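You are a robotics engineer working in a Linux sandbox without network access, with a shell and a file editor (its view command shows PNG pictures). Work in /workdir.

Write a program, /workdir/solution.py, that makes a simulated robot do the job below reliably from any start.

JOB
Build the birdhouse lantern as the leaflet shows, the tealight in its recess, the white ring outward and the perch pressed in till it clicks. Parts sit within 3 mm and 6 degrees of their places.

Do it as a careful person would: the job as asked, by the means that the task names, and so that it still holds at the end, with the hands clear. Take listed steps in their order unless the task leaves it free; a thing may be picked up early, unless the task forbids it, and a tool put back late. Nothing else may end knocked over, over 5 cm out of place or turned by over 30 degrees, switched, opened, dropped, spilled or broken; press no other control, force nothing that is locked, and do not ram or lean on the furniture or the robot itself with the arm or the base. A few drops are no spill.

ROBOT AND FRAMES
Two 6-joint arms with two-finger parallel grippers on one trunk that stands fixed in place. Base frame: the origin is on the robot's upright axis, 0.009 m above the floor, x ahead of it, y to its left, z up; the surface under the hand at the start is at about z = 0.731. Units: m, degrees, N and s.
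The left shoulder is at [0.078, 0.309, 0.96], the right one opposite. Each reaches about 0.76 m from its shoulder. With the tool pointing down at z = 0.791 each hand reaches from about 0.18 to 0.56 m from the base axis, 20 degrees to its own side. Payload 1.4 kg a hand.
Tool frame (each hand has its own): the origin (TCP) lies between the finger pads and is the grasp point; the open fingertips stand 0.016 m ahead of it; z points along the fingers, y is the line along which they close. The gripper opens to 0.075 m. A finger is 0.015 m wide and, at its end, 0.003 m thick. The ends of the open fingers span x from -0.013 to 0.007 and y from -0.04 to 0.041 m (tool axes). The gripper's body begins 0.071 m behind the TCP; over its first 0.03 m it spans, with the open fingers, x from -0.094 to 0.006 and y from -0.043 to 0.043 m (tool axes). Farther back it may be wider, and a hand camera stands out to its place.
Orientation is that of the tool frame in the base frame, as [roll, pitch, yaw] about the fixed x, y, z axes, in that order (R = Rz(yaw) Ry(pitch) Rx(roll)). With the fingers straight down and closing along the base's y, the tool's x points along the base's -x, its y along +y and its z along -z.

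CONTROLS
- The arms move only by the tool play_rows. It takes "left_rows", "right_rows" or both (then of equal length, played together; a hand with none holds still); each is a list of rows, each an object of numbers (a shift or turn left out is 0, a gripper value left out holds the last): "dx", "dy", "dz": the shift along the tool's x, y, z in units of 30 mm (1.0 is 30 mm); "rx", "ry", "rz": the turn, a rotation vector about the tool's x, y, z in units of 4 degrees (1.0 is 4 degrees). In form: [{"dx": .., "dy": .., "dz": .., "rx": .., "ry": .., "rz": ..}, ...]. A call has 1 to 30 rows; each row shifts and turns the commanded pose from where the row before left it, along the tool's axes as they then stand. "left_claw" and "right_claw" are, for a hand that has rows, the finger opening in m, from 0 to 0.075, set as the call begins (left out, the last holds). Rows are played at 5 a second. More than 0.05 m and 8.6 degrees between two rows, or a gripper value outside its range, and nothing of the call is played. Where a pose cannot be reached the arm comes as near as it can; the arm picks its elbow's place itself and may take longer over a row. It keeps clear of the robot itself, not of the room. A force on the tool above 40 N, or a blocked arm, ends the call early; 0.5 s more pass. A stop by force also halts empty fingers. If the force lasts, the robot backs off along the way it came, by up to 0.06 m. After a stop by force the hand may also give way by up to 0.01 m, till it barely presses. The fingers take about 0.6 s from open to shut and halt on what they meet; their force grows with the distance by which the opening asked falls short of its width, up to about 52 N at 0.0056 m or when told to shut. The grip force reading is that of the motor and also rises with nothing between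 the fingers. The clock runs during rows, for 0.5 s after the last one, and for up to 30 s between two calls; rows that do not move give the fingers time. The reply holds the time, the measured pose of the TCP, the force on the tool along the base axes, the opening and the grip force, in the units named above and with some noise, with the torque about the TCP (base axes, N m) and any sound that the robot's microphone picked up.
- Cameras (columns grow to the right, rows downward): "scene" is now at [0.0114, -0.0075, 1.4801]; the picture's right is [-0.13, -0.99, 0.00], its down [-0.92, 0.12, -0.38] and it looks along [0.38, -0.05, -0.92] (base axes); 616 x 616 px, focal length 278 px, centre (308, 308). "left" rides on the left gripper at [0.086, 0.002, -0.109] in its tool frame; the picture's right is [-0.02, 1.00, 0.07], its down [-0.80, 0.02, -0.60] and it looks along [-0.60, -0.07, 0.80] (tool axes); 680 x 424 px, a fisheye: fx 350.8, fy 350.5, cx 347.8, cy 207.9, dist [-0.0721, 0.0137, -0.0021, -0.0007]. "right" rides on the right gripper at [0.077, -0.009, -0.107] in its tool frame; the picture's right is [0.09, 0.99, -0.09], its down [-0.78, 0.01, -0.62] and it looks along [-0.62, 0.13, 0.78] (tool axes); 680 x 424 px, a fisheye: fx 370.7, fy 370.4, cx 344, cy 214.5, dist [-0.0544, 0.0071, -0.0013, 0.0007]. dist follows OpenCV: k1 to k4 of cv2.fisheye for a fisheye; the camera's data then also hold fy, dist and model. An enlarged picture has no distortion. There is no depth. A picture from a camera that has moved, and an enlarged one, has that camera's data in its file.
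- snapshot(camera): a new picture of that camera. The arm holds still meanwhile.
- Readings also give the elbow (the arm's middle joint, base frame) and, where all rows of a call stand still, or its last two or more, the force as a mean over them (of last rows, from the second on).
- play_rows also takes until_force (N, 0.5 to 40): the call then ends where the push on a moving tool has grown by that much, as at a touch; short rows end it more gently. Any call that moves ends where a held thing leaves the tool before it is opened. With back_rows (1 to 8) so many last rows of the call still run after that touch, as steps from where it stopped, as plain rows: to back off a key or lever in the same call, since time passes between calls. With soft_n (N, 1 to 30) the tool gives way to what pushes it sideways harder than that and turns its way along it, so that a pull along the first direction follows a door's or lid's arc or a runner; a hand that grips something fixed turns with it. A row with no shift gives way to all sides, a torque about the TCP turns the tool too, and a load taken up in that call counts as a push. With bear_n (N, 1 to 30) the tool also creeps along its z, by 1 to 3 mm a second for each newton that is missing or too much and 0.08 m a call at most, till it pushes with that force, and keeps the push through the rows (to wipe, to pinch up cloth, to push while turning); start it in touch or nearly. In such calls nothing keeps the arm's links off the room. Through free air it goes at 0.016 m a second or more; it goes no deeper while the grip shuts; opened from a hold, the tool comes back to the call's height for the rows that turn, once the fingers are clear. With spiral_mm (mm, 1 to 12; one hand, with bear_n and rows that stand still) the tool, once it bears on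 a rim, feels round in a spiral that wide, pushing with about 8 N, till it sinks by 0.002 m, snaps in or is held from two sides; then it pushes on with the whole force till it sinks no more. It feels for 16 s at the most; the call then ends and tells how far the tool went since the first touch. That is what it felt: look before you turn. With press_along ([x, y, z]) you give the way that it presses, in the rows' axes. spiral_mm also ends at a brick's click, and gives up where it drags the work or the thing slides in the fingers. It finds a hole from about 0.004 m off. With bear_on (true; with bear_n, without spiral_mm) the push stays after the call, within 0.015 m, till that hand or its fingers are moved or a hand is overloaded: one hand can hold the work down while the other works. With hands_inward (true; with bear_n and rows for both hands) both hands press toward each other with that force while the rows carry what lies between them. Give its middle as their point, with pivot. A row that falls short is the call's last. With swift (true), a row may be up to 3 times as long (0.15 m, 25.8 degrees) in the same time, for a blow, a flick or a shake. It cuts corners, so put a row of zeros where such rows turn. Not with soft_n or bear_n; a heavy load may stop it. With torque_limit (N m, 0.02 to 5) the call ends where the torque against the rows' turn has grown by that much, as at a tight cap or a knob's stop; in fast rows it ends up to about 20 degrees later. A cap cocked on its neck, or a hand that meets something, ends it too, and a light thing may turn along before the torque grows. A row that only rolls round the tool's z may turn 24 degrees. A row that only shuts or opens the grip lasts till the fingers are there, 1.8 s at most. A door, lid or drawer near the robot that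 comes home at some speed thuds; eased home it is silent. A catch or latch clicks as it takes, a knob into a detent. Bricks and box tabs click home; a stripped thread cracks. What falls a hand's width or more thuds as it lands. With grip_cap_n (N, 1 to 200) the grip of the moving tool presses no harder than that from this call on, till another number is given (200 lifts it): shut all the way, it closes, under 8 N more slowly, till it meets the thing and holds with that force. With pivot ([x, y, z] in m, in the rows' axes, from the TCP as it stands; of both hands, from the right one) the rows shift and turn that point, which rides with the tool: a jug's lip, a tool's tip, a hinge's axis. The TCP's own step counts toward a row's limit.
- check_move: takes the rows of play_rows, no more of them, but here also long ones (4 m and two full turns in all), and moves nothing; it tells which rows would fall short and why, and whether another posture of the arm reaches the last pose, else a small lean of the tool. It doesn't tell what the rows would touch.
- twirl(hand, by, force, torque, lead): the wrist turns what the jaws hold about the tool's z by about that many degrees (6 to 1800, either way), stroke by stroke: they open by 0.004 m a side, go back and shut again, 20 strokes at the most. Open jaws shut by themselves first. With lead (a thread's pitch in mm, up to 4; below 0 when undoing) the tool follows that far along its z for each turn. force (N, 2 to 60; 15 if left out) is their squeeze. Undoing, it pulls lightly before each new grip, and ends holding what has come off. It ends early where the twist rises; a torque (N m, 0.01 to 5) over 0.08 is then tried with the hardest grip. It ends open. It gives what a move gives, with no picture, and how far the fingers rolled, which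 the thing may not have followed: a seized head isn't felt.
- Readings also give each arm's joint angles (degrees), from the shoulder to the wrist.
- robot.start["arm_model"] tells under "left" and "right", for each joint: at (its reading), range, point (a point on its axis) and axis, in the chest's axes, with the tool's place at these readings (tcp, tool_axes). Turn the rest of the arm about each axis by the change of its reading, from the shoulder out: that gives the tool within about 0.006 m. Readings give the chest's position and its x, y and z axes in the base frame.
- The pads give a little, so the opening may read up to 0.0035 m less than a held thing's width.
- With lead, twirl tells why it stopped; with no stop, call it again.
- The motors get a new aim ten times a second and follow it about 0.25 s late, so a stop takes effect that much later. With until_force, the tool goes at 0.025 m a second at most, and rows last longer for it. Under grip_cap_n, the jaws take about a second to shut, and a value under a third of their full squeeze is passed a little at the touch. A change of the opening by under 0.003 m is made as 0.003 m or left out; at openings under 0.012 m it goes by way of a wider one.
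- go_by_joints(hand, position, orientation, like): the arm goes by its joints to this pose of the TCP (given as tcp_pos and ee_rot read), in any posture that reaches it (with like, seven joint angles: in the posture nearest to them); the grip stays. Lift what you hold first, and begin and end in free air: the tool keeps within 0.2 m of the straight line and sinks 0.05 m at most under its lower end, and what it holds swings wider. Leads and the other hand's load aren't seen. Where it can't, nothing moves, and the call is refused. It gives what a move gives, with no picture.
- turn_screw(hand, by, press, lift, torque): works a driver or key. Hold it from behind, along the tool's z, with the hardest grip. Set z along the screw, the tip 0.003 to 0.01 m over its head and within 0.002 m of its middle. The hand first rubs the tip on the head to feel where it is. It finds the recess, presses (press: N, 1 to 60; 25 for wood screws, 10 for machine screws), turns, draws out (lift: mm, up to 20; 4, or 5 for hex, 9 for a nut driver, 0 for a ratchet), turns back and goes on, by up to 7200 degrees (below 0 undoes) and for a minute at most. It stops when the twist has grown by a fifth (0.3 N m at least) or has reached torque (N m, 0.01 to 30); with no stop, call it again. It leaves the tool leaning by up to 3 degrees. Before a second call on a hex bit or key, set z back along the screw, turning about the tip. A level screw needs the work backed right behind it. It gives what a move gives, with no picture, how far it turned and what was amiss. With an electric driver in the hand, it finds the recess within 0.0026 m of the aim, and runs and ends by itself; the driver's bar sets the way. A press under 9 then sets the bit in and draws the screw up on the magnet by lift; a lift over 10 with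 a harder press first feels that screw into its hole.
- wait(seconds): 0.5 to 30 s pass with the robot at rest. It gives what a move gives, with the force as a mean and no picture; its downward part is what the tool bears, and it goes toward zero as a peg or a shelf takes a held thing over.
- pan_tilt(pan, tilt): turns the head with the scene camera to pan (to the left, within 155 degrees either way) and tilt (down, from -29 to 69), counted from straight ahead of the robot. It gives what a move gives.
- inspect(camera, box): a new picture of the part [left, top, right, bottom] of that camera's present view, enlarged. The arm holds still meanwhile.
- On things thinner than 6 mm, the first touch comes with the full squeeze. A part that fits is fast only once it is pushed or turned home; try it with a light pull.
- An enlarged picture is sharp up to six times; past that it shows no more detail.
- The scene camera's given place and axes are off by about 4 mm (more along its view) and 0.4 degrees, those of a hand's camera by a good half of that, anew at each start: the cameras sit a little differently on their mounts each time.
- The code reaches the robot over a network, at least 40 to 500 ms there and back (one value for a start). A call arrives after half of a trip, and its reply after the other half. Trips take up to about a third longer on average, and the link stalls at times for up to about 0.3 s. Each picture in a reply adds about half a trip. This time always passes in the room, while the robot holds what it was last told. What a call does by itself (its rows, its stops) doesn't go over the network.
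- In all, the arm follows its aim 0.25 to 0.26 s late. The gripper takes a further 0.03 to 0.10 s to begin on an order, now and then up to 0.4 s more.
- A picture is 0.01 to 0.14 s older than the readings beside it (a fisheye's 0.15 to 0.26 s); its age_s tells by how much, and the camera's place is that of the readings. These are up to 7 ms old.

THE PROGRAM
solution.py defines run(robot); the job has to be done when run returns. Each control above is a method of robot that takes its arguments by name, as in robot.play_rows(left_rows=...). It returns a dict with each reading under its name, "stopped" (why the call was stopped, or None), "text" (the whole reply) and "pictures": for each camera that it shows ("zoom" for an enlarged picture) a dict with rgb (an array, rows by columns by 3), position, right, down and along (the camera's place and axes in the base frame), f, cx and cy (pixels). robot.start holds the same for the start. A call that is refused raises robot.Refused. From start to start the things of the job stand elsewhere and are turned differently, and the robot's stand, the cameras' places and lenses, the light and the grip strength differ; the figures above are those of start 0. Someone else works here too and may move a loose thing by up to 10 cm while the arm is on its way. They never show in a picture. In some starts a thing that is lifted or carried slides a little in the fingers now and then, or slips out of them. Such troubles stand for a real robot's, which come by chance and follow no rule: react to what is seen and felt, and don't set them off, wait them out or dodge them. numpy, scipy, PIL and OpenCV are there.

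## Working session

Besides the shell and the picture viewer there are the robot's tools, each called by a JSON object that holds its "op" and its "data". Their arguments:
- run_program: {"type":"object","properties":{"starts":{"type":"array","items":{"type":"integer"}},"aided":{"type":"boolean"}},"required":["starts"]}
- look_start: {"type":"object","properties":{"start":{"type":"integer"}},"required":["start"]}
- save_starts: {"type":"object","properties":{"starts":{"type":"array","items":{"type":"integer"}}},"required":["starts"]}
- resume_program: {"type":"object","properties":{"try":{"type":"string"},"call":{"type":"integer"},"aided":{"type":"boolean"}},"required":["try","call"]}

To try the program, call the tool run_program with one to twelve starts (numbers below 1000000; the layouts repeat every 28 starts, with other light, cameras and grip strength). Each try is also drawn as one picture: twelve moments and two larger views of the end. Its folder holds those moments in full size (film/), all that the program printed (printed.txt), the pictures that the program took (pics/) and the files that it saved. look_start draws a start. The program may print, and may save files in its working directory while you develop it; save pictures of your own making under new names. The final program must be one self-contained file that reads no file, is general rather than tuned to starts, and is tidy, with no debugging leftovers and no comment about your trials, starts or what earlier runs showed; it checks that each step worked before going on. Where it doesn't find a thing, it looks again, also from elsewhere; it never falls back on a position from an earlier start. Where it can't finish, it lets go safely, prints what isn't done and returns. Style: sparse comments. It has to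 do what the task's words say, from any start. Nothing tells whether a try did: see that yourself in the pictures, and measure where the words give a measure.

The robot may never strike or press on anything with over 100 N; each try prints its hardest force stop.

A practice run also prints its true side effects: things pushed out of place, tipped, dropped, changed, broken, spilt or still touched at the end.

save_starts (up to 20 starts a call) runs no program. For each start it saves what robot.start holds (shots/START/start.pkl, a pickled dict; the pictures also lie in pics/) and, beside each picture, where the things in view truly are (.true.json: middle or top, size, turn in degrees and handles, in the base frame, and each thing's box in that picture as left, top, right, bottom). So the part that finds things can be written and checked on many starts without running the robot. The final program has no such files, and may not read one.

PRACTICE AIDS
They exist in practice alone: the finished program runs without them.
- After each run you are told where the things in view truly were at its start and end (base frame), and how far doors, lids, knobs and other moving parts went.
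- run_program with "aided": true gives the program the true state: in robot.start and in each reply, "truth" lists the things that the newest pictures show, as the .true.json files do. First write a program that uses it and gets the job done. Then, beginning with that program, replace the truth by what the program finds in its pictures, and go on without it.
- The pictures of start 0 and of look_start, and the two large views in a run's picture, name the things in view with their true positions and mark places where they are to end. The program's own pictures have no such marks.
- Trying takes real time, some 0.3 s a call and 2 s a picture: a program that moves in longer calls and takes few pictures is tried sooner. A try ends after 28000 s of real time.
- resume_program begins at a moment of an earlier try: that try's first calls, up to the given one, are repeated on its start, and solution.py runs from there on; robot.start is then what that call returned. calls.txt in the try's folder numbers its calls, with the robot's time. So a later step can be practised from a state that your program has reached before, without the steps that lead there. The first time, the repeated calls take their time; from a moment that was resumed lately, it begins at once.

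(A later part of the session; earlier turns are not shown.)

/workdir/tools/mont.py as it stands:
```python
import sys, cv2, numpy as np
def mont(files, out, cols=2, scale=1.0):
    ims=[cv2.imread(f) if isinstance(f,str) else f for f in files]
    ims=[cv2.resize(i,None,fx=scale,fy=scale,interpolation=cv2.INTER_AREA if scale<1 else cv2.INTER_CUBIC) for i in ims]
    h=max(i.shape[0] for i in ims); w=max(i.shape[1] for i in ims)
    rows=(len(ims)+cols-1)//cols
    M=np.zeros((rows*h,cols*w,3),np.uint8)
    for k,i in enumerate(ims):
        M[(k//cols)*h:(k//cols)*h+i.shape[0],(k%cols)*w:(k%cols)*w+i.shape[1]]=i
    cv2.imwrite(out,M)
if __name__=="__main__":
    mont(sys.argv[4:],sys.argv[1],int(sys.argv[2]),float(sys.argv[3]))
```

```bash
cd /workdir && ls -la . src exp tools tmp runs | head -120 && cat src/a_core.py
```

```text
.:
total 64
drwxr-xr-x 11 agent agent  4096 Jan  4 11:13 .
drwxr-xr-x 22 root  root   4096 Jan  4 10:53 ..
drwxr-xr-x  2 agent agent  4096 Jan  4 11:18 __pycache__
drwxr-xr-x  2 agent agent  4096 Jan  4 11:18 exp
drwxr-xr-x  2 agent agent  4096 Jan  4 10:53 pics
drwxr-xr-x 11 agent agent  4096 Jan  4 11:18 runs
drwxr-xr-x 36 agent agent  4096 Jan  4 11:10 shots
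-rw-r--r--  1 agent agent 12341 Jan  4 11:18 solution.py
drwxr-xr-x  2 agent agent  4096 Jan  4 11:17 src
drwxr-xr-x  3 agent agent  4096 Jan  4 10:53 start0
drwxr-xr-x  2 agent agent  4096 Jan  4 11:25 tmp
drwxr-xr-x  2 agent agent  4096 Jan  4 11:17 tools

exp:
total 24
drwxr-xr-x  2 agent agent 4096 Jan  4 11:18 .
drwxr-xr-x 11 agent agent 4096 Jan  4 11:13 ..
-rw-r--r--  1 agent agent 2116 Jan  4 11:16 base.py
-rw-r--r--  1 agent agent 1481 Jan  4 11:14 calib.py
-rw-r--r--  1 agent agent 3083 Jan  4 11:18 close.py
-rw-r--r--  1 agent agent  587 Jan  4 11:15 t.py

runs:
total 44
drwxr-xr-x 11 agent agent 4096 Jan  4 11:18 .
drwxr-xr-x 11 agent agent 4096 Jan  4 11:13 ..
drwxr-xr-x  3 agent agent 4096 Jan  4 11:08 003_start1
drwxr-xr-x  4 agent agent 4096 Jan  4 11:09 004_start0
drwxr-xr-x  4 agent agent 4096 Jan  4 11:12 006_start0
drwxr-xr-x  4 agent agent 4096 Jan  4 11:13 007_start0
drwxr-xr-x  4 agent agent 4096 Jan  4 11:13 007_start28
drwxr-xr-x  4 agent agent 4096 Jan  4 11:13 007_start5
drwxr-xr-x  4 agent agent 4096 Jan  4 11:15 008_start0
drwxr-xr-x  4 agent agent 4096 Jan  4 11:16 009_start0
drwxr-xr-x  4 agent agent 4096 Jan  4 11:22 010_start0

src:
total 36
drwxr-xr-x  2 agent agent 4096 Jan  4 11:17 .
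drwxr-xr-x 11 agent agent 4096 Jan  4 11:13 ..
-rw-r--r--  1 agent agent 7142 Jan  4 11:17 a_core.py
-rw-r--r--  1 agent agent 5674 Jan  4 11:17 b_shape.py
-rw-r--r--  1 agent agent 2646 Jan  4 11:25 c_kit.py
-rw-r--r--  1 agent agent 6377 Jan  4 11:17 d_fit.py

tmp:
total 5288
drwxr-xr-x  2 agent agent    4096 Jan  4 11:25 .
drwxr-xr-x 11 agent agent    4096 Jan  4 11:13 ..
-rw-r--r--  1 agent agent 2536338 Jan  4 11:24 a.png
-rw-r--r--  1 agent agent 2692387 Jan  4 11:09 b.png
-rw-r--r--  1 agent agent    1447 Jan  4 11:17 cal.py
-rw-r--r--  1 agent agent  140295 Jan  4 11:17 cal_008_start0.pkl
-rw-r--r--  1 agent agent    1750 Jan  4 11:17 err.py
-rw-r--r--  1 agent agent    6054 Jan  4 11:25 feas.py
-rw-r--r--  1 agent agent    5180 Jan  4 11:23 shapefit.py
-rw-r--r--  1 agent agent     709 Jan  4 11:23 t.py

tools:
total 20
drwxr-xr-x  2 agent agent 4096 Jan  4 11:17 .
drwxr-xr-x 11 agent agent 4096 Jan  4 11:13 ..
-rwxr-xr-x  1 agent agent  147 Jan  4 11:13 build.sh
-rw-r--r--  1 agent agent 2436 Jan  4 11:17 dev.py
-rw-r--r--  1 agent agent  632 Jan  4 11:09 mont.py
"""Builds the birdhouse lantern: tealight, posts, walls, perch, roof and bird."""
import itertools

import cv2
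import numpy as np
from scipy.spatial.transform import Rotation

HANDS = ("left", "right")
SIDE = {"left": 1.0, "right": -1.0}
X, Y, Z = np.eye(3)
DEG = np.pi / 180


class Trouble(Exception):
    """A step did not work."""


# ---------------------------------------------------------------- poses

def unit(v):
    v = np.asarray(v, float)
    return v / np.maximum(np.linalg.norm(v, axis=-1, keepdims=True), 1e-12)


def turn(vector):
    return Rotation.from_rotvec(np.array(vector, float)).as_matrix()


def turn_vector(R):
    return Rotation.from_matrix(np.array(R)).as_rotvec()


def pose(p=(0, 0, 0), R=np.eye(3)):
    p, R = np.asarray(p, float), np.asarray(R, float)
    T = np.zeros(np.broadcast_shapes(p.shape[:-1], R.shape[:-2]) + (4, 4))
    T[..., :3, :3], T[..., :3, 3], T[..., 3, 3] = R, p, 1
    return T


def upright(p, yaw):
    return pose(p, turn(Z * yaw))


def inverse(T):
    R = np.swapaxes(T[..., :3, :3], -1, -2)
    return pose(-(R @ T[..., :3, 3:])[..., 0], R)


def apply(T, points):
    points = np.asarray(points, float)
    if points.ndim == 1:
        return T[..., :3, :3] @ points + T[..., :3, 3]
    return points @ np.swapaxes(T[..., :3, :3], -1, -2) + T[..., None, :3, 3]


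def shifted(T, shift):
    return pose(T[..., :3, 3] + shift, T[..., :3, :3])


def nudged(T, step):
    """T shifted by step[:3] and turned about its own origin by step[3:], in base axes."""
    return pose(T[:3, 3] + step[:3], turn(step[3:]) @ T[:3, :3])


def gap(A, B):
    """The step that takes A to B."""
    return np.r_[B[:3, 3] - A[:3, 3], turn_vector(B[:3, :3] @ A[:3, :3].T)]


def yaw_of(T):
    return np.arctan2(T[1, 0], T[0, 0])


def lean_of(T):
    return np.arccos(np.clip(T[..., 2, 2], -1, 1))


def wrap(angle, period=2 * np.pi):
    return (angle + period / 2) % period - period / 2


def norm(v):
    return np.linalg.norm(v, axis=-1)


# ---------------------------------------------------------------- arm kinematics

DOWN = np.diag([-1.0, 1.0, -1.0])
UPPER_ARM, FOREARM, FOREARM_BEND = 0.264, np.hypot(0.245, 0.06), np.arctan2(0.245, 0.06)
SHOULDER_OUT, WRIST_LINK = 0.02, 0.074
WRIST_TO_TCP = np.array([0.044, 0, 0.1663])
JOINT_LOW = np.array([-100, -88, -88, -178, -88, -118]) * DEG
JOINT_HIGH = np.array([100, 118, 85, -2, 88, 118]) * DEG


def arm_base(hand):
    return np.array([0.06, 0.3 * SIDE[hand], 0.96])


def joints_of(hand, T):
    """Joint angles for tool poses T, and how far the elbow is from stretching out (m)."""
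    R = T[..., :3, :3]
    w = T[..., :3, 3] - R @ WRIST_TO_TCP - arm_base(hand)
    swing = np.arctan2(w[..., 1], w[..., 0])
    c, s = np.cos(swing)[..., None], np.sin(swing)[..., None]
    M = R @ DOWN
    out, across = c * M[..., 0, :] + s * M[..., 1, :], c * M[..., 1, :] - s * M[..., 0, :]
    pitch = np.arctan2(out[..., 2], M[..., 2, 2])
    side = -np.arcsin(np.clip(across[..., 2], -1, 1))
    roll = np.arctan2(across[..., 0], across[..., 1])
    r = np.hypot(w[..., 0], w[..., 1]) + WRIST_LINK * np.sin(pitch) - SHOULDER_OUT
    h = w[..., 2] + WRIST_LINK * np.cos(pitch)
    d = np.hypot(r, h)
    bend = np.arccos(np.clip((d * d - UPPER_ARM ** 2 - FOREARM ** 2) / (2 * UPPER_ARM * FOREARM), -1, 1))
    lift = np.arctan2(r, h) - np.arctan2(FOREARM * np.sin(bend), UPPER_ARM + FOREARM * np.cos(bend))
    elbow = bend - FOREARM_BEND
    q = np.stack([swing, lift, elbow, wrap(pitch - lift - elbow), side, roll], -1)
    return q, UPPER_ARM + FOREARM - d


def arm_points(hand, q):
    """Shoulder, elbow and both wrist joints for joint angles q."""
    out = np.stack([np.cos(q[..., 0]), np.sin(q[..., 0]), 0 * q[..., 0]], -1)
    points = [arm_base(hand) + SHOULDER_OUT * out]
    angles = (q[..., 1], q[..., 1] + q[..., 2] + FOREARM_BEND, q[..., 1:4].sum(-1) + np.pi)
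    for length, a in zip((UPPER_ARM, FOREARM, WRIST_LINK), angles):
        points.append(points[-1] + length * (np.sin(a)[..., None] * out + np.cos(a)[..., None] * Z))
    return np.stack(points, -2)


def tool_at(hand, q):
    angles = np.stack([q[..., 0], q[..., 1:4].sum(-1), q[..., 4]], -1)
    R = Rotation.from_euler("ZYX", angles).as_matrix() @ turn(q[..., 5:] * Z) @ DOWN
    return pose(arm_points(hand, q)[..., 3, :] + R @ WRIST_TO_TCP, R)


def joint_axes(hand, T):
    """A point on each joint's axis and that axis, with the tool at T."""
    q = joints_of(hand, T)[0]
    shoulder, elbow, wrist, knuckle = arm_points(hand, q)
    across = turn(Z * q[0]) @ Y
    side = turn(Z * q[0]) @ turn(Y * q[1:4].sum()) @ X
    return (np.array([arm_base(hand), shoulder, elbow, wrist, knuckle, knuckle]),
            np.array([Z, across, across, across, side, -T[:3, 2]]))


def joint_room(hand, T):
    """How far the poses T are inside the arm's range, as an angle; below 0 where out of reach."""
    q, slack = joints_of(hand, T)
    room = np.minimum(q - JOINT_LOW, JOINT_HIGH - q).min(-1)
    return np.minimum(room, (slack - 0.002) * 8)


# ---------------------------------------------------------------- cameras

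OPPONENT = np.array([[0.33, 0.34, 0.33], [0.9, -0.9, 0], [0.45, 0.45, -0.9]], np.float32).T


class View:
    """A picture with its lens and the pose of its camera."""

    def __init__(self, picture):
        self.rgb = np.asarray(picture["rgb"])
        axes = np.column_stack([picture["right"], picture["down"], picture["along"]])
        self.T = pose(picture["position"], turn(turn_vector(axes)))
        self.f = np.array([picture["f"], picture.get("fy", picture["f"])])
        self.centre = np.array([picture["cx"], picture["cy"]]) - 0.5
        self.dist = picture.get("dist") if picture.get("model") == "fisheye" else None
        self.size = np.array(self.rgb.shape[1::-1])
        self.colours = cv2.GaussianBlur(self.rgb.astype(np.float32), (0, 0), 0.6) @ OPPONENT

    def pixels(self, local):
        flat = local[..., :2] / np.maximum(local[..., 2:], 1e-4)
        if self.dist is not None:
            r = np.maximum(norm(flat), 1e-9)
            a = np.arctan(r)
            flat = flat * (a * np.polyval([*self.dist[::-1], 1], a * a) / r)[..., None]
        return flat * self.f + self.centre

    def project(self, points):
        return self.pixels((points - self.T[:3, 3]) @ self.T[:3, :3])

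    def rays(self, uv):
        flat = (np.asarray(uv, float) - self.centre) / self.f
        if self.dist is not None:
            r = np.maximum(norm(flat), 1e-9)
            a = r.copy()
            for _ in range(8):
                a = r / np.polyval([*self.dist[::-1], 1], a * a)
            flat = flat * (np.tan(np.minimum(a, 1.5)) / r)[..., None]
        return unit(np.concatenate([flat, np.ones_like(flat[..., :1])], -1)) @ self.T[:3, :3].T

    def on_level(self, uv, z):
        rays = self.rays(uv)
        return self.T[:3, 3] + rays * ((z - self.T[2, 3]) / rays[..., 2])[..., None]

    def sees(self, points, margin=0):
        local = (points - self.T[:3, 3]) @ self.T[:3, :3]
        uv = self.pixels(local)
        return np.all((uv >= margin) & (uv <= self.size - 1 - margin), -1) & (unit(local)[..., 2] > 0.55)
```

```bash
cd /workdir && cat src/b_shape.py src/c_kit.py src/d_fit.py
```

```text
# ---------------------------------------------------------------- solids

def oblong(a, b, radius=0.0, centre=(0, 0)):
    signs = np.array([(1, 1), (-1, 1), (-1, -1), (1, -1)])
    arc = np.linspace(0, np.pi / 2, 5 if radius else 1)
    return np.array([sign * (np.array([a, b]) / 2 - radius) + centre
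                     + radius * np.array([np.cos(t + k * np.pi / 2), np.sin(t + k * np.pi / 2)])
                     for k, sign in enumerate(signs) for t in arc])


def ring(diameter, centre=(0, 0), sides=24):
    t = np.arange(sides) * 2 * np.pi / sides
    return np.c_[np.cos(t), np.sin(t)] * diameter / 2 + centre


class Prism:
    """An outline (mm, anticlockwise) drawn out from low to high along the third of its axes."""

    def __init__(self, outline, low, high, colour=None, axes=np.eye(3)):
        self.outline, self.axes, self.colour = np.asarray(outline, float) / 1000, np.asarray(axes, float), colour
        self.low = np.r_[self.outline.min(0), low / 1000]
        self.high = np.r_[self.outline.max(0), high / 1000]
        self.cell = max((self.high - self.low)[:2].max() / 700, 5e-5)
        cells = (self.outline - self.low[:2]) / self.cell + 2
        mask = np.zeros(np.ceil(cells.max(0)[::-1] + 3).astype(int), np.uint8)
        cv2.fillPoly(mask, [np.round(cells * 16).astype(np.int32)], 1, shift=4)
        inner, outer = (cv2.distanceTransform(m, cv2.DIST_L2, 5) for m in (mask, 1 - mask))
        self.field = np.where(mask, 1 - inner, outer) * self.cell

    def distance(self, points):
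        p = points @ self.axes.T
        near = np.clip(p[..., :2], self.low[:2], self.high[:2])
        i = ((near - self.low[:2]) / self.cell + 2.5).astype(int)
        flat, beyond = self.field[i[..., 1], i[..., 0]], norm(p[..., :2] - near)
        flat = np.where(beyond > 0, np.hypot(np.maximum(flat, 0), beyond), flat)
        along = np.maximum(self.low[2] - p[..., 2], p[..., 2] - self.high[2])
        return np.minimum(np.maximum(flat, along), 0) + np.hypot(np.maximum(flat, 0), np.maximum(along, 0))

    def chords(self, start, step):
        """Where the lines start + t * step enter and leave the prism's box, for t in 0..1."""
        o, d = start @ self.axes.T, step @ self.axes.T
        d = np.where(abs(d) < 1e-9, 1e-9, d)
        a, b = (self.low - o) / d, (self.high - o) / d
        return np.maximum(np.minimum(a, b).max(-1), 0), np.minimum(np.maximum(a, b).min(-1), 1)

    def edges(self, hollow=False, piece=0.005):
        """Short pieces of the edges: middle, half length as a vector, and both faces' normals."""
        corners = np.c_[self.outline, np.zeros(len(self.outline))]
        sides = np.roll(corners, -1, 0) - corners
        normals = unit(np.cross(sides, Z)) * (-1 if hollow else 1)
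        lines = []
        for k, (p, side, n) in enumerate(zip(corners, sides, normals)):
            lines += [(p + Z * self.low[2], side, n, -Z), (p + Z * self.high[2], side, n, Z),
                      (p + Z * self.low[2], Z * (self.high[2] - self.low[2]), n, normals[k - 1])]
        pieces = []
        for p, side, a, b in lines:
            count = max(1, round(norm(side) / piece))
            pieces += [(p + side * (k + 0.5) / count, side / count / 2, a, b) for k in range(count)]
        return np.array(pieces) @ self.axes


class Shape:
    """Prisms joined together, less those that are cut out of them."""

    def __init__(self, solids, cuts=()):
        self.solids, self.cuts = solids, cuts
        groups = [p.edges() for p in solids] + [p.edges(hollow=True) for p in cuts]
        colours = np.repeat([str(p.colour) for p in (*solids, *cuts)], [len(g) for g in groups])
        edges = np.concatenate(groups)
        keep = abs(self.distance(edges[:, 0])) < 4e-4
        self.edges, self.colours = edges[keep], colours[keep]
        ends = np.concatenate([self.edges[:, 0] + sign * self.edges[:, 1] for sign in (1, -1)])
        self.low, self.high = ends.min(0), ends.max(0)
        self.corners = np.array(list(itertools.product(*zip(self.low, self.high))))
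        self.points = ends[np.unique(np.round(ends / 0.008), axis=0, return_index=True)[1]]

    def distance(self, points):
        d = np.min([p.distance(points) for p in self.solids], 0)
        return np.max([d] + [-p.distance(points) for p in self.cuts], 0)

    def hides(self, points, eye):
        hidden = np.zeros(len(points), bool)
        for prism in self.solids:
            enter, leave = prism.chords(points, eye - points)
            k = np.flatnonzero((leave > enter) & ~hidden)
            if len(k):
                t = enter[k, None] + (leave - enter)[k, None] * np.linspace(0.02, 0.98, 14)
                probes = points[k, None] + t[..., None] * (eye - points[k])[:, None]
                hidden[k] = self.distance(probes).min(1) < -2.5e-4
        return hidden


class Part:
    """A thing in the room: its shape at nominal size, its scale and its pose."""

    def __init__(self, name, shape, T, scale=1.0):
        self.name, self.shape, self.T, self.scale = name, shape, T, scale

    def at(self, T):
        return Part(self.name, self.shape, T, self.scale)

    def place(self, local):
        return apply(self.T, np.asarray(local) * self.scale)

    def local(self, points):
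        return (points - self.T[:3, 3]) @ self.T[:3, :3] / self.scale

    def distance(self, points):
        return self.shape.distance(self.local(points)) * self.scale

    def hides(self, points, eye):
        return self.shape.hides(self.local(points), self.local(eye))

    @property
    def corners(self):
        return self.place(self.shape.corners)

    @property
    def middle(self):
        return self.corners.mean(0)


# ---------------------------------------------------------------- the kit, at nominal size (mm)

SIDEWAYS, LENGTHWAYS = np.array([X, Z, -Y]), np.array([Y, Z, X])
SOCKETS = [(50, 42), (-50, 42), (-50, -42), (50, -42)]
RACK_SOCKETS = [(-80, -33), (-80, 33), (-20, -33), (-20, 33)]
RACK_SLOTS = [(-56, -32), (56, -32), (-56, 32), (56, 32)]
GABLE = [(-44, 0), (44, 0), (44, 93.2), (0, 124), (-44, 93.2)]
POST = [(-10, -10), (10, -10), (10, -2.6), (5, -2.6), (5, 2.6), (10, 2.6), (10, 10), (2.6, 10), (2.6, 5),
        (-2.6, 5), (-2.6, 10), (-10, 10)]
SLOPES = [(-75.6, 3.5), (-73.1, 0), (0, 51.2), (73.1, 0), (75.6, 3.5), (0, 56.4)]
BIRD = [(-30, 35), (-25, 25), (-18, 17), (-10, 12.5), (0, 11.5), (9, 13), (16, 19), (19, 28), (19, 36),
        (16, 41.5), (11, 43), (5, 41), (1, 35.5), (-3, 30.5), (-10, 28.5), (-20, 30)]


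def heart(height):
    t = np.linspace(2 * np.pi, 0, 28, endpoint=False)
    up = 13 * np.cos(t) - 5 * np.cos(2 * t) - 2 * np.cos(3 * t) - np.cos(4 * t)
    return np.c_[16 * np.sin(t) ** 3, up] * 0.9375 + (0, height)


def board(outline, colour=None, half=2.0):
    return Prism(outline, -half, half, colour, SIDEWAYS)


def rod(diameter, sides, low, high, colour):
    return Prism(ring(diameter, sides=sides), low, high, colour, LENGTHWAYS)


SHAPES = {
    "floor": Shape([Prism(oblong(150, 134, 7), 0, 16, "brown")],
                   [Prism(oblong(13.3, 13.3, centre=c), 3.6, 16) for c in SOCKETS] + [Prism(ring(41), 10.5, 16)]),
    "post rack": Shape([Prism(oblong(210, 110, 6), 0, 16)],
                       [Prism(oblong(13.3, 13.3, centre=c), 3.6, 16) for c in RACK_SOCKETS]
                       + [Prism(ring(7.4, (60, 0), 12), 6, 16)]),
    "wall rack": Shape([Prism(oblong(220, 110, 6), 0, 19)], [Prism(oblong(93, 5.5, centre=c), 5, 19) for c in RACK_SLOTS]),
    "tealight": Shape([Prism(ring(38), 0, 18.6, "white"), Prism(ring(8, sides=12), 21, 29, "yellow")]),
    "post": Shape([Prism(POST, 0, 80), Prism(oblong(11.6, 11.6), -11, 0)]),
    "low wall": Shape([board(oblong(72, 80, centre=(0, 40)), "teal")], [board(heart(48))]),
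    "gable wall": Shape([board(GABLE, "green")], [board(heart(72))]),
    "entrance wall": Shape([board(GABLE, "yellow")], [board(ring(28, (0, 76))), board(ring(6, (0, 46), 12))]),
    "perch": Shape([rod(5, 12, 0, 7, None), rod(16, 6, -3.8, 0, "red"), rod(8, 12, -24, -3.8, None),
                    rod(16, 6, -40, -24, "red")]),
    "roof": Shape([board(SLOPES, "red", 62), Prism(oblong(16, 126), 52, 72, "white")], [Prism(ring(7, sides=12), 62, 72)]),
    "bird": Shape([board(BIRD, "blue", 6), Prism(ring(6, sides=12), 0, 8), Prism(ring(10, sides=12), 8, 12)]),
}


# ---------------------------------------------------------------- fitting shapes to pictures

def sample(image, uv):
    flat = uv.reshape(len(uv), -1, 2).astype(np.float32)
    values = cv2.remap(image, flat, None, cv2.INTER_LINEAR, borderMode=cv2.BORDER_REPLICATE)
    return values.reshape(uv.shape[:-1] + image.shape[2:])


class Track:
    """The edges of one part that one picture should show."""

    def __init__(self, view, part, blockers=()):
        self.view, self.part = view, part
        eye = view.T[:3, 3]
        edges = part.shape.edges
        sight = unit(part.local(eye) - edges[:, 0])
        a, b = (sight * edges[:, 2]).sum(1), (sight * edges[:, 3]).sum(1)
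        sharp = (edges[:, 2] * edges[:, 3]).sum(1) < 0.8
        points = part.place(edges[:, 0])
        keep = np.where(sharp, np.maximum(a, b) > 0.05, a * b < 0) & view.sees(points, 4)
        keep &= abs((sight * unit(edges[:, 1])).sum(1)) < 0.98
        k = np.flatnonzero(keep)
        for other in (part, *blockers):
            k = k[~other.hides(points[k], eye)]
        self.edges, self.outline, self.colours = edges[k], (a * b < 0)[k], part.shape.colours[k]
        self.support = 0.0

    def image_edges(self, M):
        """Pixels of the edge pieces, their half lengths, and normals that point off the part."""
        local = apply(M, self.edges[:, 0])
        uv = self.view.pixels(local)
        half = self.view.pixels(local + self.edges[:, 1] @ M[:3, :3].T) - uv
        normal = unit(half)[:, ::-1] * (1, -1)
        outward = self.view.pixels(local + 1e-4 * (self.edges[:, 2] + self.edges[:, 3]) @ M[:3, :3].T) - uv
        return uv, half, normal * np.where((normal * outward).sum(1) < 0, -1, 1)[:, None]

    def search(self, M, reach):
        """Looks across each edge piece for changes of colour, up to reach pixels away."""
        self.uv, half, self.normal = self.image_edges(M)
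        steps = np.arange(-reach - 1.5, reach + 1.6, 0.5)
        grid = (self.uv[:, None, None] + steps[:, None, None] * self.normal[:, None, None]
                + np.linspace(-0.7, 0.7, 5)[:, None] * half[:, None, None])
        profile = sample(self.view.colours, grid).mean(2)
        slope = norm(profile[:, 2:] - profile[:, :-2])
        before, here, after = slope[:, :-2], slope[:, 1:-1], slope[:, 2:]
        peak = (here >= before) & (here > after)
        self.offsets = steps[2:-2] + 0.25 * (after - before) / np.maximum(2 * here - before - after, 1e-6) * peak
        self.strength = peak * here ** 2 / (here ** 2 + 2.5 ** 2) * np.sqrt(np.minimum(here, 30) / 30)
        self.length = np.minimum(norm(half) / 3, 1)

    def equations(self, M, spread):
        """Normal equations in the twelve entries of M, each piece drawn to its likeliest edge."""
        local = apply(M, self.edges[:, 0])
        uv = self.view.pixels(local)
        misses = self.offsets - ((uv - self.uv) * self.normal).sum(1)[:, None]
        odds = self.strength * np.exp(-0.5 * (misses / spread) ** 2)
        rows, best = np.arange(len(uv)), odds.argmax(1)
        self.miss, self.match = misses[rows, best], odds[rows, best] / (odds.sum(1) + 0.08)
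        self.support = np.average((abs(self.miss) < 1) & (self.strength[rows, best] > 0.1), weights=self.length)
        rates = np.stack([((self.view.pixels(local + 1e-5 * e) - uv) * self.normal).sum(1) for e in (X, Y, Z)], 1)
        J = (rates[:, :, None] / 1e-5 * np.c_[self.edges[:, 0], np.ones(len(uv))][:, None]).reshape(-1, 12)
        weights = self.match * self.length / max(spread, 1) ** 2
        return J.T @ (J * weights[:, None]), J.T @ (weights * self.miss)


def fit(tracks, model, sigma, spreads=(6, 3, 1.5, 0.8), start=None):
    """Finds the numbers x, of prior spread sigma, for which model(x) lays each track on its picture.

    model(x) gives for each track the matrix from its shape to its camera.
    """
    sigma = np.asarray(sigma, float)
    prior = np.diag(sigma ** -2.0) if sigma.ndim == 1 else np.linalg.inv(sigma)
    x = np.zeros(len(prior)) if start is None else np.array(start, float)
    H = prior
    live = [k for k, track in enumerate(tracks) if len(track.edges)]
    for spread in spreads:
        now = np.array(model(x))
        rates = np.array([(np.array(model(x + 1e-6 * e)) - now)[:, :3] / 1e-6 for e in np.eye(len(x))])
        for k in live:
            tracks[k].search(now[k], int(2.5 * spread) + 2)
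        for _ in range(4):
            H, g = prior.copy(), -prior @ x
            now = model(x)
            for k in live:
                A, b = tracks[k].equations(now[k], spread)
                D = rates[:, k].reshape(len(x), 12)
                H, g = H + D @ A @ D.T, g + D @ b
            x = x + np.linalg.solve(H, g)
    return x, np.linalg.inv(H)


def seen_from(camera, T, scale):
    return inverse(camera) @ T @ np.diag([scale, scale, scale, 1])


def edge_field(colours, blur):
    """Strength and direction of edges, as harmonics that match() can compare with a normal."""
    gx, gy = (cv2.Sobel(colours, cv2.CV_32F, *d, scale=1 / 8) for d in ((1, 0), (0, 1)))
    double = ((gx + 1j * gy) ** 2).sum(-1)
    power = abs(double)
    double /= power + 1e-6
    harmonics = np.stack([double.real, double.imag, (double ** 2).real, (double ** 2).imag], -1)
    weight = power / (power + 3.0 ** 2) * (np.minimum(power, 400) / 400) ** 0.15
    return cv2.GaussianBlur(harmonics * weight[..., None], (0, 0), blur) * max(1.0, blur / 1.6)


def harmonics_of(normal):
    double = (normal[..., 0] + 1j * normal[..., 1]) ** 2
    return np.stack([double.real, double.imag, (double ** 2).real, (double ** 2).imag], -1) / 2


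def match(view, field, points, halves, matrices):
    """How well the edge pieces lie on the picture's edges, for each of the matrices."""
    scores = []
    for batch in np.array_split(matrices, len(matrices) * len(points) // 200000 + 1):
        uv = view.pixels(apply(batch, points))
        normal = unit(view.pixels(apply(batch, points + halves)) - uv)[..., ::-1] * (1, -1)
        inside = np.all((uv > 0) & (uv < view.size - 1), -1)
        scores.append(((sample(field, uv) * harmonics_of(normal)).sum(-1) * inside).mean(-1))
    return np.concatenate(scores)


def grid(*axes):
    return np.stack(np.meshgrid(*axes, indexing="ij"), -1).reshape(-1, len(axes))


def span(half, step):
    n = round(half / step)
    return np.arange(-n, n + 1) * step
```

```bash
cd /workdir && cat exp/base.py tools/dev.py tools/build.sh tmp/feas.py
```

```text
import pickle
def box_of(view, pts, zoom_max=6):
    uv=view.project(pts); lo,hi=uv.min(0),uv.max(0)
    c=(lo+hi)/2; half=max((hi-lo).max()/2, view.size.max()/zoom_max/2)
    lo=np.clip(c-half,0,view.size-2); hi=np.clip(c+half,2,view.size)
    return [int(lo[0]),int(lo[1]),int(np.ceil(hi[0])),int(np.ceil(hi[1]))]
def park(hand):
    return pose([0.2,0.58*SIDE[hand],0.98],turn(Z*SIDE[hand]*63*DEG)@DOWN)
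def tool_of(r,h):
    return pose(r[h+'_tcp_pos'],Rotation.from_euler('xyz',r[h+'_ee_rot'],degrees=True).as_matrix())
cube=np.array(list(itertools.product((-1,1),repeat=3)))
class Mover:
    def __init__(self,robot):
        self.robot=robot; self.aim={h:tool_of(robot.start,h) for h in HANDS}; self.r=robot.start
    def play(self,h,path,**kw):
        rows=[]
        for T in path:
            D=inverse(self.aim[h])@T; self.aim[h]=T
            rows.append(dict(zip(('dx','dy','dz','rx','ry','rz'),map(float,np.r_[D[:3,3]/0.03,turn_vector(D[:3,:3])/(4*DEG)]))))
        for i in range(0,len(rows),30):
            self.r=self.robot.play_rows(**{h+'_rows':rows[i:i+30]},**kw)
        M=tool_of(self.r,h); g=gap(self.aim[h],M)
        if self.r['stopped'] or norm(g[:3])>0.006: print('MOVE',h,self.r['stopped'],np.round(g[:3]*1000,1),np.round(g[3:]/DEG,1))
        self.aim[h]=nudged(self.aim[h],g*(1 if self.r["stopped"] or "out of reach" in self.r["text"] or kw.keys()&{'until_force','bear_n','soft_n'} else 0.3))
        return self.r
    def go(self,h,T):
        a,b=joints_of(h,self.aim[h])[0],joints_of(h,T)[0]
        for n in range(1,99):
            P=tool_at(h,a+(b-a)*np.linspace(0,1,n+1)[:,None])
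            G=np.array([gap(u,v) for u,v in zip(P,P[1:])])
            if norm(G[:,:3]).max()<0.045 and norm(G[:,3:]).max()<8*DEG: break
        return self.play(h,list(P[1:])+[T])
    def line(self,h,T,step=0.02,**kw):
        A=self.aim[h]; g=gap(A,T); n=int(max(norm(g[:3])/step,norm(g[3:])/(6*DEG)))+1
        return self.play(h,[nudged(A,g*k/n) for k in range(1,n+1)],**kw)
    def claw(self,h,w,**kw):
        self.r=self.robot.play_rows(**{h+'_rows':[{}],h+'_claw':w},**kw); return self.r
import sys,glob,pickle,json,os,time
sys.path.insert(0,'/workdir/tools')
from mont import mont
for _f in sorted(glob.glob('/workdir/src/*.py')): exec(compile(open(_f).read(),_f,'exec'))
np.set_printoptions(precision=4,suppress=True,linewidth=200)
def tool_of(r,h):
    return pose(r[h+'_tcp_pos'],Rotation.from_euler('xyz',r[h+'_ee_rot'],degrees=True).as_matrix())
def loadpic(path):
    d=json.load(open(path.replace('.png','.json'))); d['rgb']=cv2.imread(path)[:,:,::-1].copy(); return d
def rectify(view,T,xr,yr,ppm=5,scale=1.0,grid=10):
    "plane z=0 of T; ranges in nominal mm"
    xs=np.arange(xr[0],xr[1],1/ppm); ys=np.arange(yr[1],yr[0],-1/ppm)
    A,B=np.meshgrid(xs,ys); P=np.stack([A,B,0*A],-1)*scale/1000
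    uv=view.project(P@T[:3,:3].T+T[:3,3]).astype('f4')
    im=cv2.remap(view.rgb[:,:,::-1].copy(),uv,None,cv2.INTER_CUBIC); ov=im.copy()
    if grid:
        for x in range(int(np.ceil(xr[0]/grid))*grid,int(xr[1]),grid):
            u=int((x-xr[0])*ppm); cv2.line(ov,(u,0),(u,9999),(255,0,0),1); cv2.putText(ov,str(x),(u+1,12),0,0.4,(255,0,0),1); cv2.putText(im,str(x),(u+1,12),0,0.4,(255,0,0),1)
        for y in range(int(np.ceil(yr[0]/grid))*grid,int(yr[1]),grid):
            v=int((yr[1]-y)*ppm); cv2.line(ov,(0,v),(9999,v),(255,0,0),1); cv2.putText(ov,str(y),(1,v-2),0,0.4,(255,0,0),1); cv2.putText(im,str(y),(1,v-2),0,0.4,(255,0,0),1)
    return cv2.addWeighted(im,0.7,ov,0.3,0)
def overlay(view,parts,blockers=(),zoom=2,crop=False,pad=20,size=None,col=(255,0,255)):
    im=view.rgb[:,:,::-1]; lo=np.zeros(2,int)
    if crop:
        uv=view.project(np.concatenate([p.corners for p in (parts if crop is True else crop)]))
        lo=np.clip(uv.min(0)-pad,0,view.size-8).astype(int); hi=np.maximum(np.clip(uv.max(0)+pad,0,view.size).astype(int),lo+8); im=im[lo[1]:hi[1],lo[0]:hi[0]]
    if size: zoom=size/max(im.shape[:2])
    im=cv2.resize(np.ascontiguousarray(im),None,fx=zoom,fy=zoom,interpolation=cv2.INTER_CUBIC)
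    for p in parts:
        t=Track(view,p,[o for o in list(parts)+list(blockers) if o is not p])
        if not len(t.edges): continue
        uv,half,n=t.image_edges(seen_from(view.T,p.T,p.scale))
        for a,h in zip(uv,half):
            q=[tuple(int(v) for v in np.round(((a+sg*0.5*h-lo+0.5)*zoom-0.5)*16)) for sg in (1,-1)]
            cv2.line(im,q[0],q[1],col,1,cv2.LINE_AA,4)
    return im
def mm(g): return '[%5.1f %5.1f %5.1f mm %5.2f %5.2f %5.2f d]'%(*(g[:3]*1000),*(g[3:6]/DEG))
#!/bin/bash
# usage: build.sh files...  -> solution.py
cd /workdir; cat "$@" > solution.py; python3 -m py_compile solution.py && wc -l solution.py
exec(open('/workdir/tools/dev.py').read())
def truth_parts(s):
    T=json.load(open(f'shots/{s}/pics/000_scene.true.json'))['things']
    g=lambda n:[t for t in T if t['name']==n]
    f=g('birdhouse floor')[0]; sc=(f['size'][0]/0.150+f['size'][1]/0.134)/2; z0=f['foot_top_z'][0]
    P={}
    def add(key,shape,c,z,yaw,off=(0,0,0)): P[key]=Part(key,SHAPES[shape],upright([c[0],c[1],z0+z*sc],yaw*DEG)@pose(np.array(off)*sc),sc)
    add('floor','floor',f['centre'],0,f['yaw'])
    ps=g('corner post'); c=np.array([p['centre'] for p in ps]); d=(c[2]+c[3]-c[0]-c[1])
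    add('post rack','post rack',c.mean(0),0,np.arctan2(d[1],d[0])/DEG,(0.05,0,0))
    for i,p in enumerate(ps): add(f'post {i}','post',p['centre'],0.016,p['yaw']+180)
    ws=g('low wall')+g('gable wall')+g('entrance wall')
    add('wall rack','wall rack',np.mean([w['centre'] for w in ws],0),0,ws[-1]['yaw'],(0,0.0015,0))
    for k,w in zip(('low wall 0','low wall 1','gable wall','entrance wall'),ws): add(k,w['name'],w['centre'],0.005,w['yaw'],(0,0.003*(w['tilt']>92),0))
    t=g('roof')[0]; add('roof','roof',t['centre'],0,t['yaw'])
    t=g('wooden bird')[0]; add('bird','bird',t['centre'],0,t['yaw'],(0.002,0,0))
    t=g('battery tealight')[0]; add('tealight','tealight',t['centre'],0,0)
    t=g('perch')[0]; add('perch','perch',t['centre'],0.007,t['yaw']+90,(0.0165,0,0))
    return P,sc,z0
def hand_spheres(w):
    S=[]
    for z,x0,th in ((17,-8,3),(8,-16,5),(0,-23,8),(-10,-33,11),(-20,-44,15),(-30,-57,20),(-45,-92,28),(-60,-94,30)):
        for x in np.linspace(x0,7,2+int((7-x0)/16)):
            for sg in (1,-1): S+=[(x,sg*(w*500+0.5),z,0.5),(x,sg*(w*500+th),z,0.5)]
    S+=[(x,y,-74,14) for x in (-82,-56,-32,-6) for y in (-32,0,32)]
    S+=[(-44,0,z,31) for z in (-100,-125,-150,-170)]+[(x,0,-120,7) for x in (-5,10,25,40,55,70)]+[(90,0,-120,26)]
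    return np.array(S)/1000
def clear(h,T,w,obst,z0):
    S=hand_spheres(w); P=apply(T,S[:,:3]); r=S[:,3]
    A=arm_points(h,joints_of(h,T)[0]); L=np.concatenate([A[:,1:2]+(A[:,2:3]-A[:,1:2])*np.linspace(0,1,6)[:,None],A[:,3:]],1)
    P=np.concatenate([P,L],1); r=np.r_[r,[0.04]*7]
    mg=np.where(r>0.002,0.008,0.0015)
    d=P[...,2]-z0-r-np.where(r>0.002,0.01,0)
    d=np.minimum(d,np.maximum(P[...,0]-0.15,P[...,2]-0.893)-r)
    for o in obst:
        l=o.local(P); k=np.all((l>o.shape.low-0.05)&(l<o.shape.high+0.05),-1)
        if k.any(): d[k]=np.minimum(d[k],o.shape.distance(l[k])*o.scale-np.broadcast_to(r,k.shape)[k])
    return (d-mg).min(-1)
def grasps(kind,s):
    spec={'post':((0,90,180,270),[(0,0,72),(0,0,62)],20),'low wall':((0,180),[(x,0,74) for x in(-15,0,15)],4),'gable wall':((0,180),[(0,0,112),(-20,0,102),(20,0,102)],4),
      'tealight':(range(0,360,15),[(0,0,22),(0,0,17)],38),'roof':((90,270),[(0,0,68),(0,0,64)],16),'bird':((0,180),[(3,0,34),(3,0,27)],12),'perch':((0,180),[(-32,0,12)],16)}
    az,pts,w=spec[kind.replace('entrance','gable')]
    L=[(pose(np.array(p)*s/1000,turn(Z*a*DEG)@DOWN@turn(Y*ph*DEG)),ph) for a in az for p in pts for ph in range(-100,101,10)]
    return np.array([l[0] for l in L]),np.array([l[1] for l in L]),w*s/1000
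def ok(h,T,G,w,obst,z0,lift,room=3):
    A=T@G; up=shifted(A,Z*lift); back=A@pose([0,0,-0.035])
    k=(np.minimum(np.minimum(joint_room(h,A),joint_room(h,up)),np.maximum(joint_room(h,back),joint_room(h,shifted(A,Z*0.035))))>room*DEG)
    if k.any(): k[k]=clear(h,A[k],w+0.014,obst,z0)>0
    return k
def seats(F,s):
    at=lambda x,y,z,yaw:F@upright(np.array([x,y,z])*s/1000,yaw*DEG)
    return {'tealight':[at(0,0,10.5,a) for a in range(0,360,15)],'post':[at(x,y,16,180+90*i) for i,(x,y) in enumerate(SOCKETS)],
     'low wall':[at(50,0,16,90),at(-50,0,16,90)],'gable':[at(0,-42,16,0),at(0,42,16,180)],'roof':[at(0,0,88.8,0),at(0,0,88.8,180)],'bird':[at(0,0,152.8,0),at(0,0,152.8,180)],
     'perch':[at(0,-44,62,90),at(0,44,62,-90)]}
if __name__=='__main__':
  FLIP=upright([0,0,0],np.pi)
  for st in range(28):
    P,s,z0=truth_parts(st); S=seats(P['floor'].T,s); out=[]
    def test(key,kind,targets,l0,l1,skip=()):
        G,ph,w=grasps(kind,s); obst=[p for k,p in P.items() if k!=key and k not in skip]; best=None; pk=pl=''
        for h in HANDS:
            a=ok(h,P[key].T,G,w,obst,z0,l0); b=np.any([ok(h,T,G,w,obst,z0,l1) for T in targets],0)
            pk+=h[0] if a.any() else ''; pl+=h[0] if b.any() else ''
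            if (a&b).any():
                c=abs(ph[a&b]).min()
                if best is None or c<best[0]: best=(c,h[0])
        return f'{best[1]}{best[0]}' if best else f'[{pk.upper() or "X"}>{pl.upper() or "X"}]'
    out.append('T:'+test('tealight','tealight',S['tealight'],0.03,0.03)); P['tealight'].T=S['tealight'][0]
    tab=[[test(f'post {i}','post',[T],0.025,0.025,[f'post {k}' for k in range(4)]) for T in S['post']] for i in range(4)]
    cost=lambda x:1000+1000*x.count('X') if x[0]=='[' else int(x[1:])
    perm=min(itertools.permutations(range(4)),key=lambda p:sum(cost(tab[i][p[i]]) for i in range(4)))
    out.append('P:'+','.join(tab[i][perm[i]] for i in range(4)))
    for i in range(4): P[f'post {i}'].T=S['post'][i]
    tab=[[test(f'low wall {i}','low wall',[T,T@FLIP],0.025,0.09) for T in S['low wall']] for i in range(2)]
    perm=min(itertools.permutations(range(2)),key=lambda p:sum(cost(tab[i][p[i]]) for i in range(2)))
    out.append('L:'+','.join(tab[i][perm[i]] for i in range(2)))
    for i in range(2): P[f'low wall {i}'].T=S['low wall'][i]
    for e in (0,1):
        keep={k:p.T for k,p in P.items()}
        o='E:'+test('entrance wall','entrance wall',[S['gable'][e]],0.025,0.09)+' G:'+test('gable wall','gable wall',[S['gable'][1-e],S['gable'][1-e]@FLIP],0.025,0.09)
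        P['entrance wall'].T=S['gable'][e]; P['gable wall'].T=S['gable'][1-e]
        o+=' p:'+test('perch','perch',[S['perch'][e]@pose(R=turn(X*a*DEG)) for a in (0,60,-60)],0.03,0.0)
        if e: r=test('roof','roof',S['roof'],0.03,0.03)
        P['roof'].T=S['roof'][0]
        o+=' B:'+test('bird','bird',[S['bird'][e]],0.03,0.02); out.append('{'+o+'}')
        for k in P: P[k].T=keep[k]
    print(st,*out,'R:'+r,flush=True)
```

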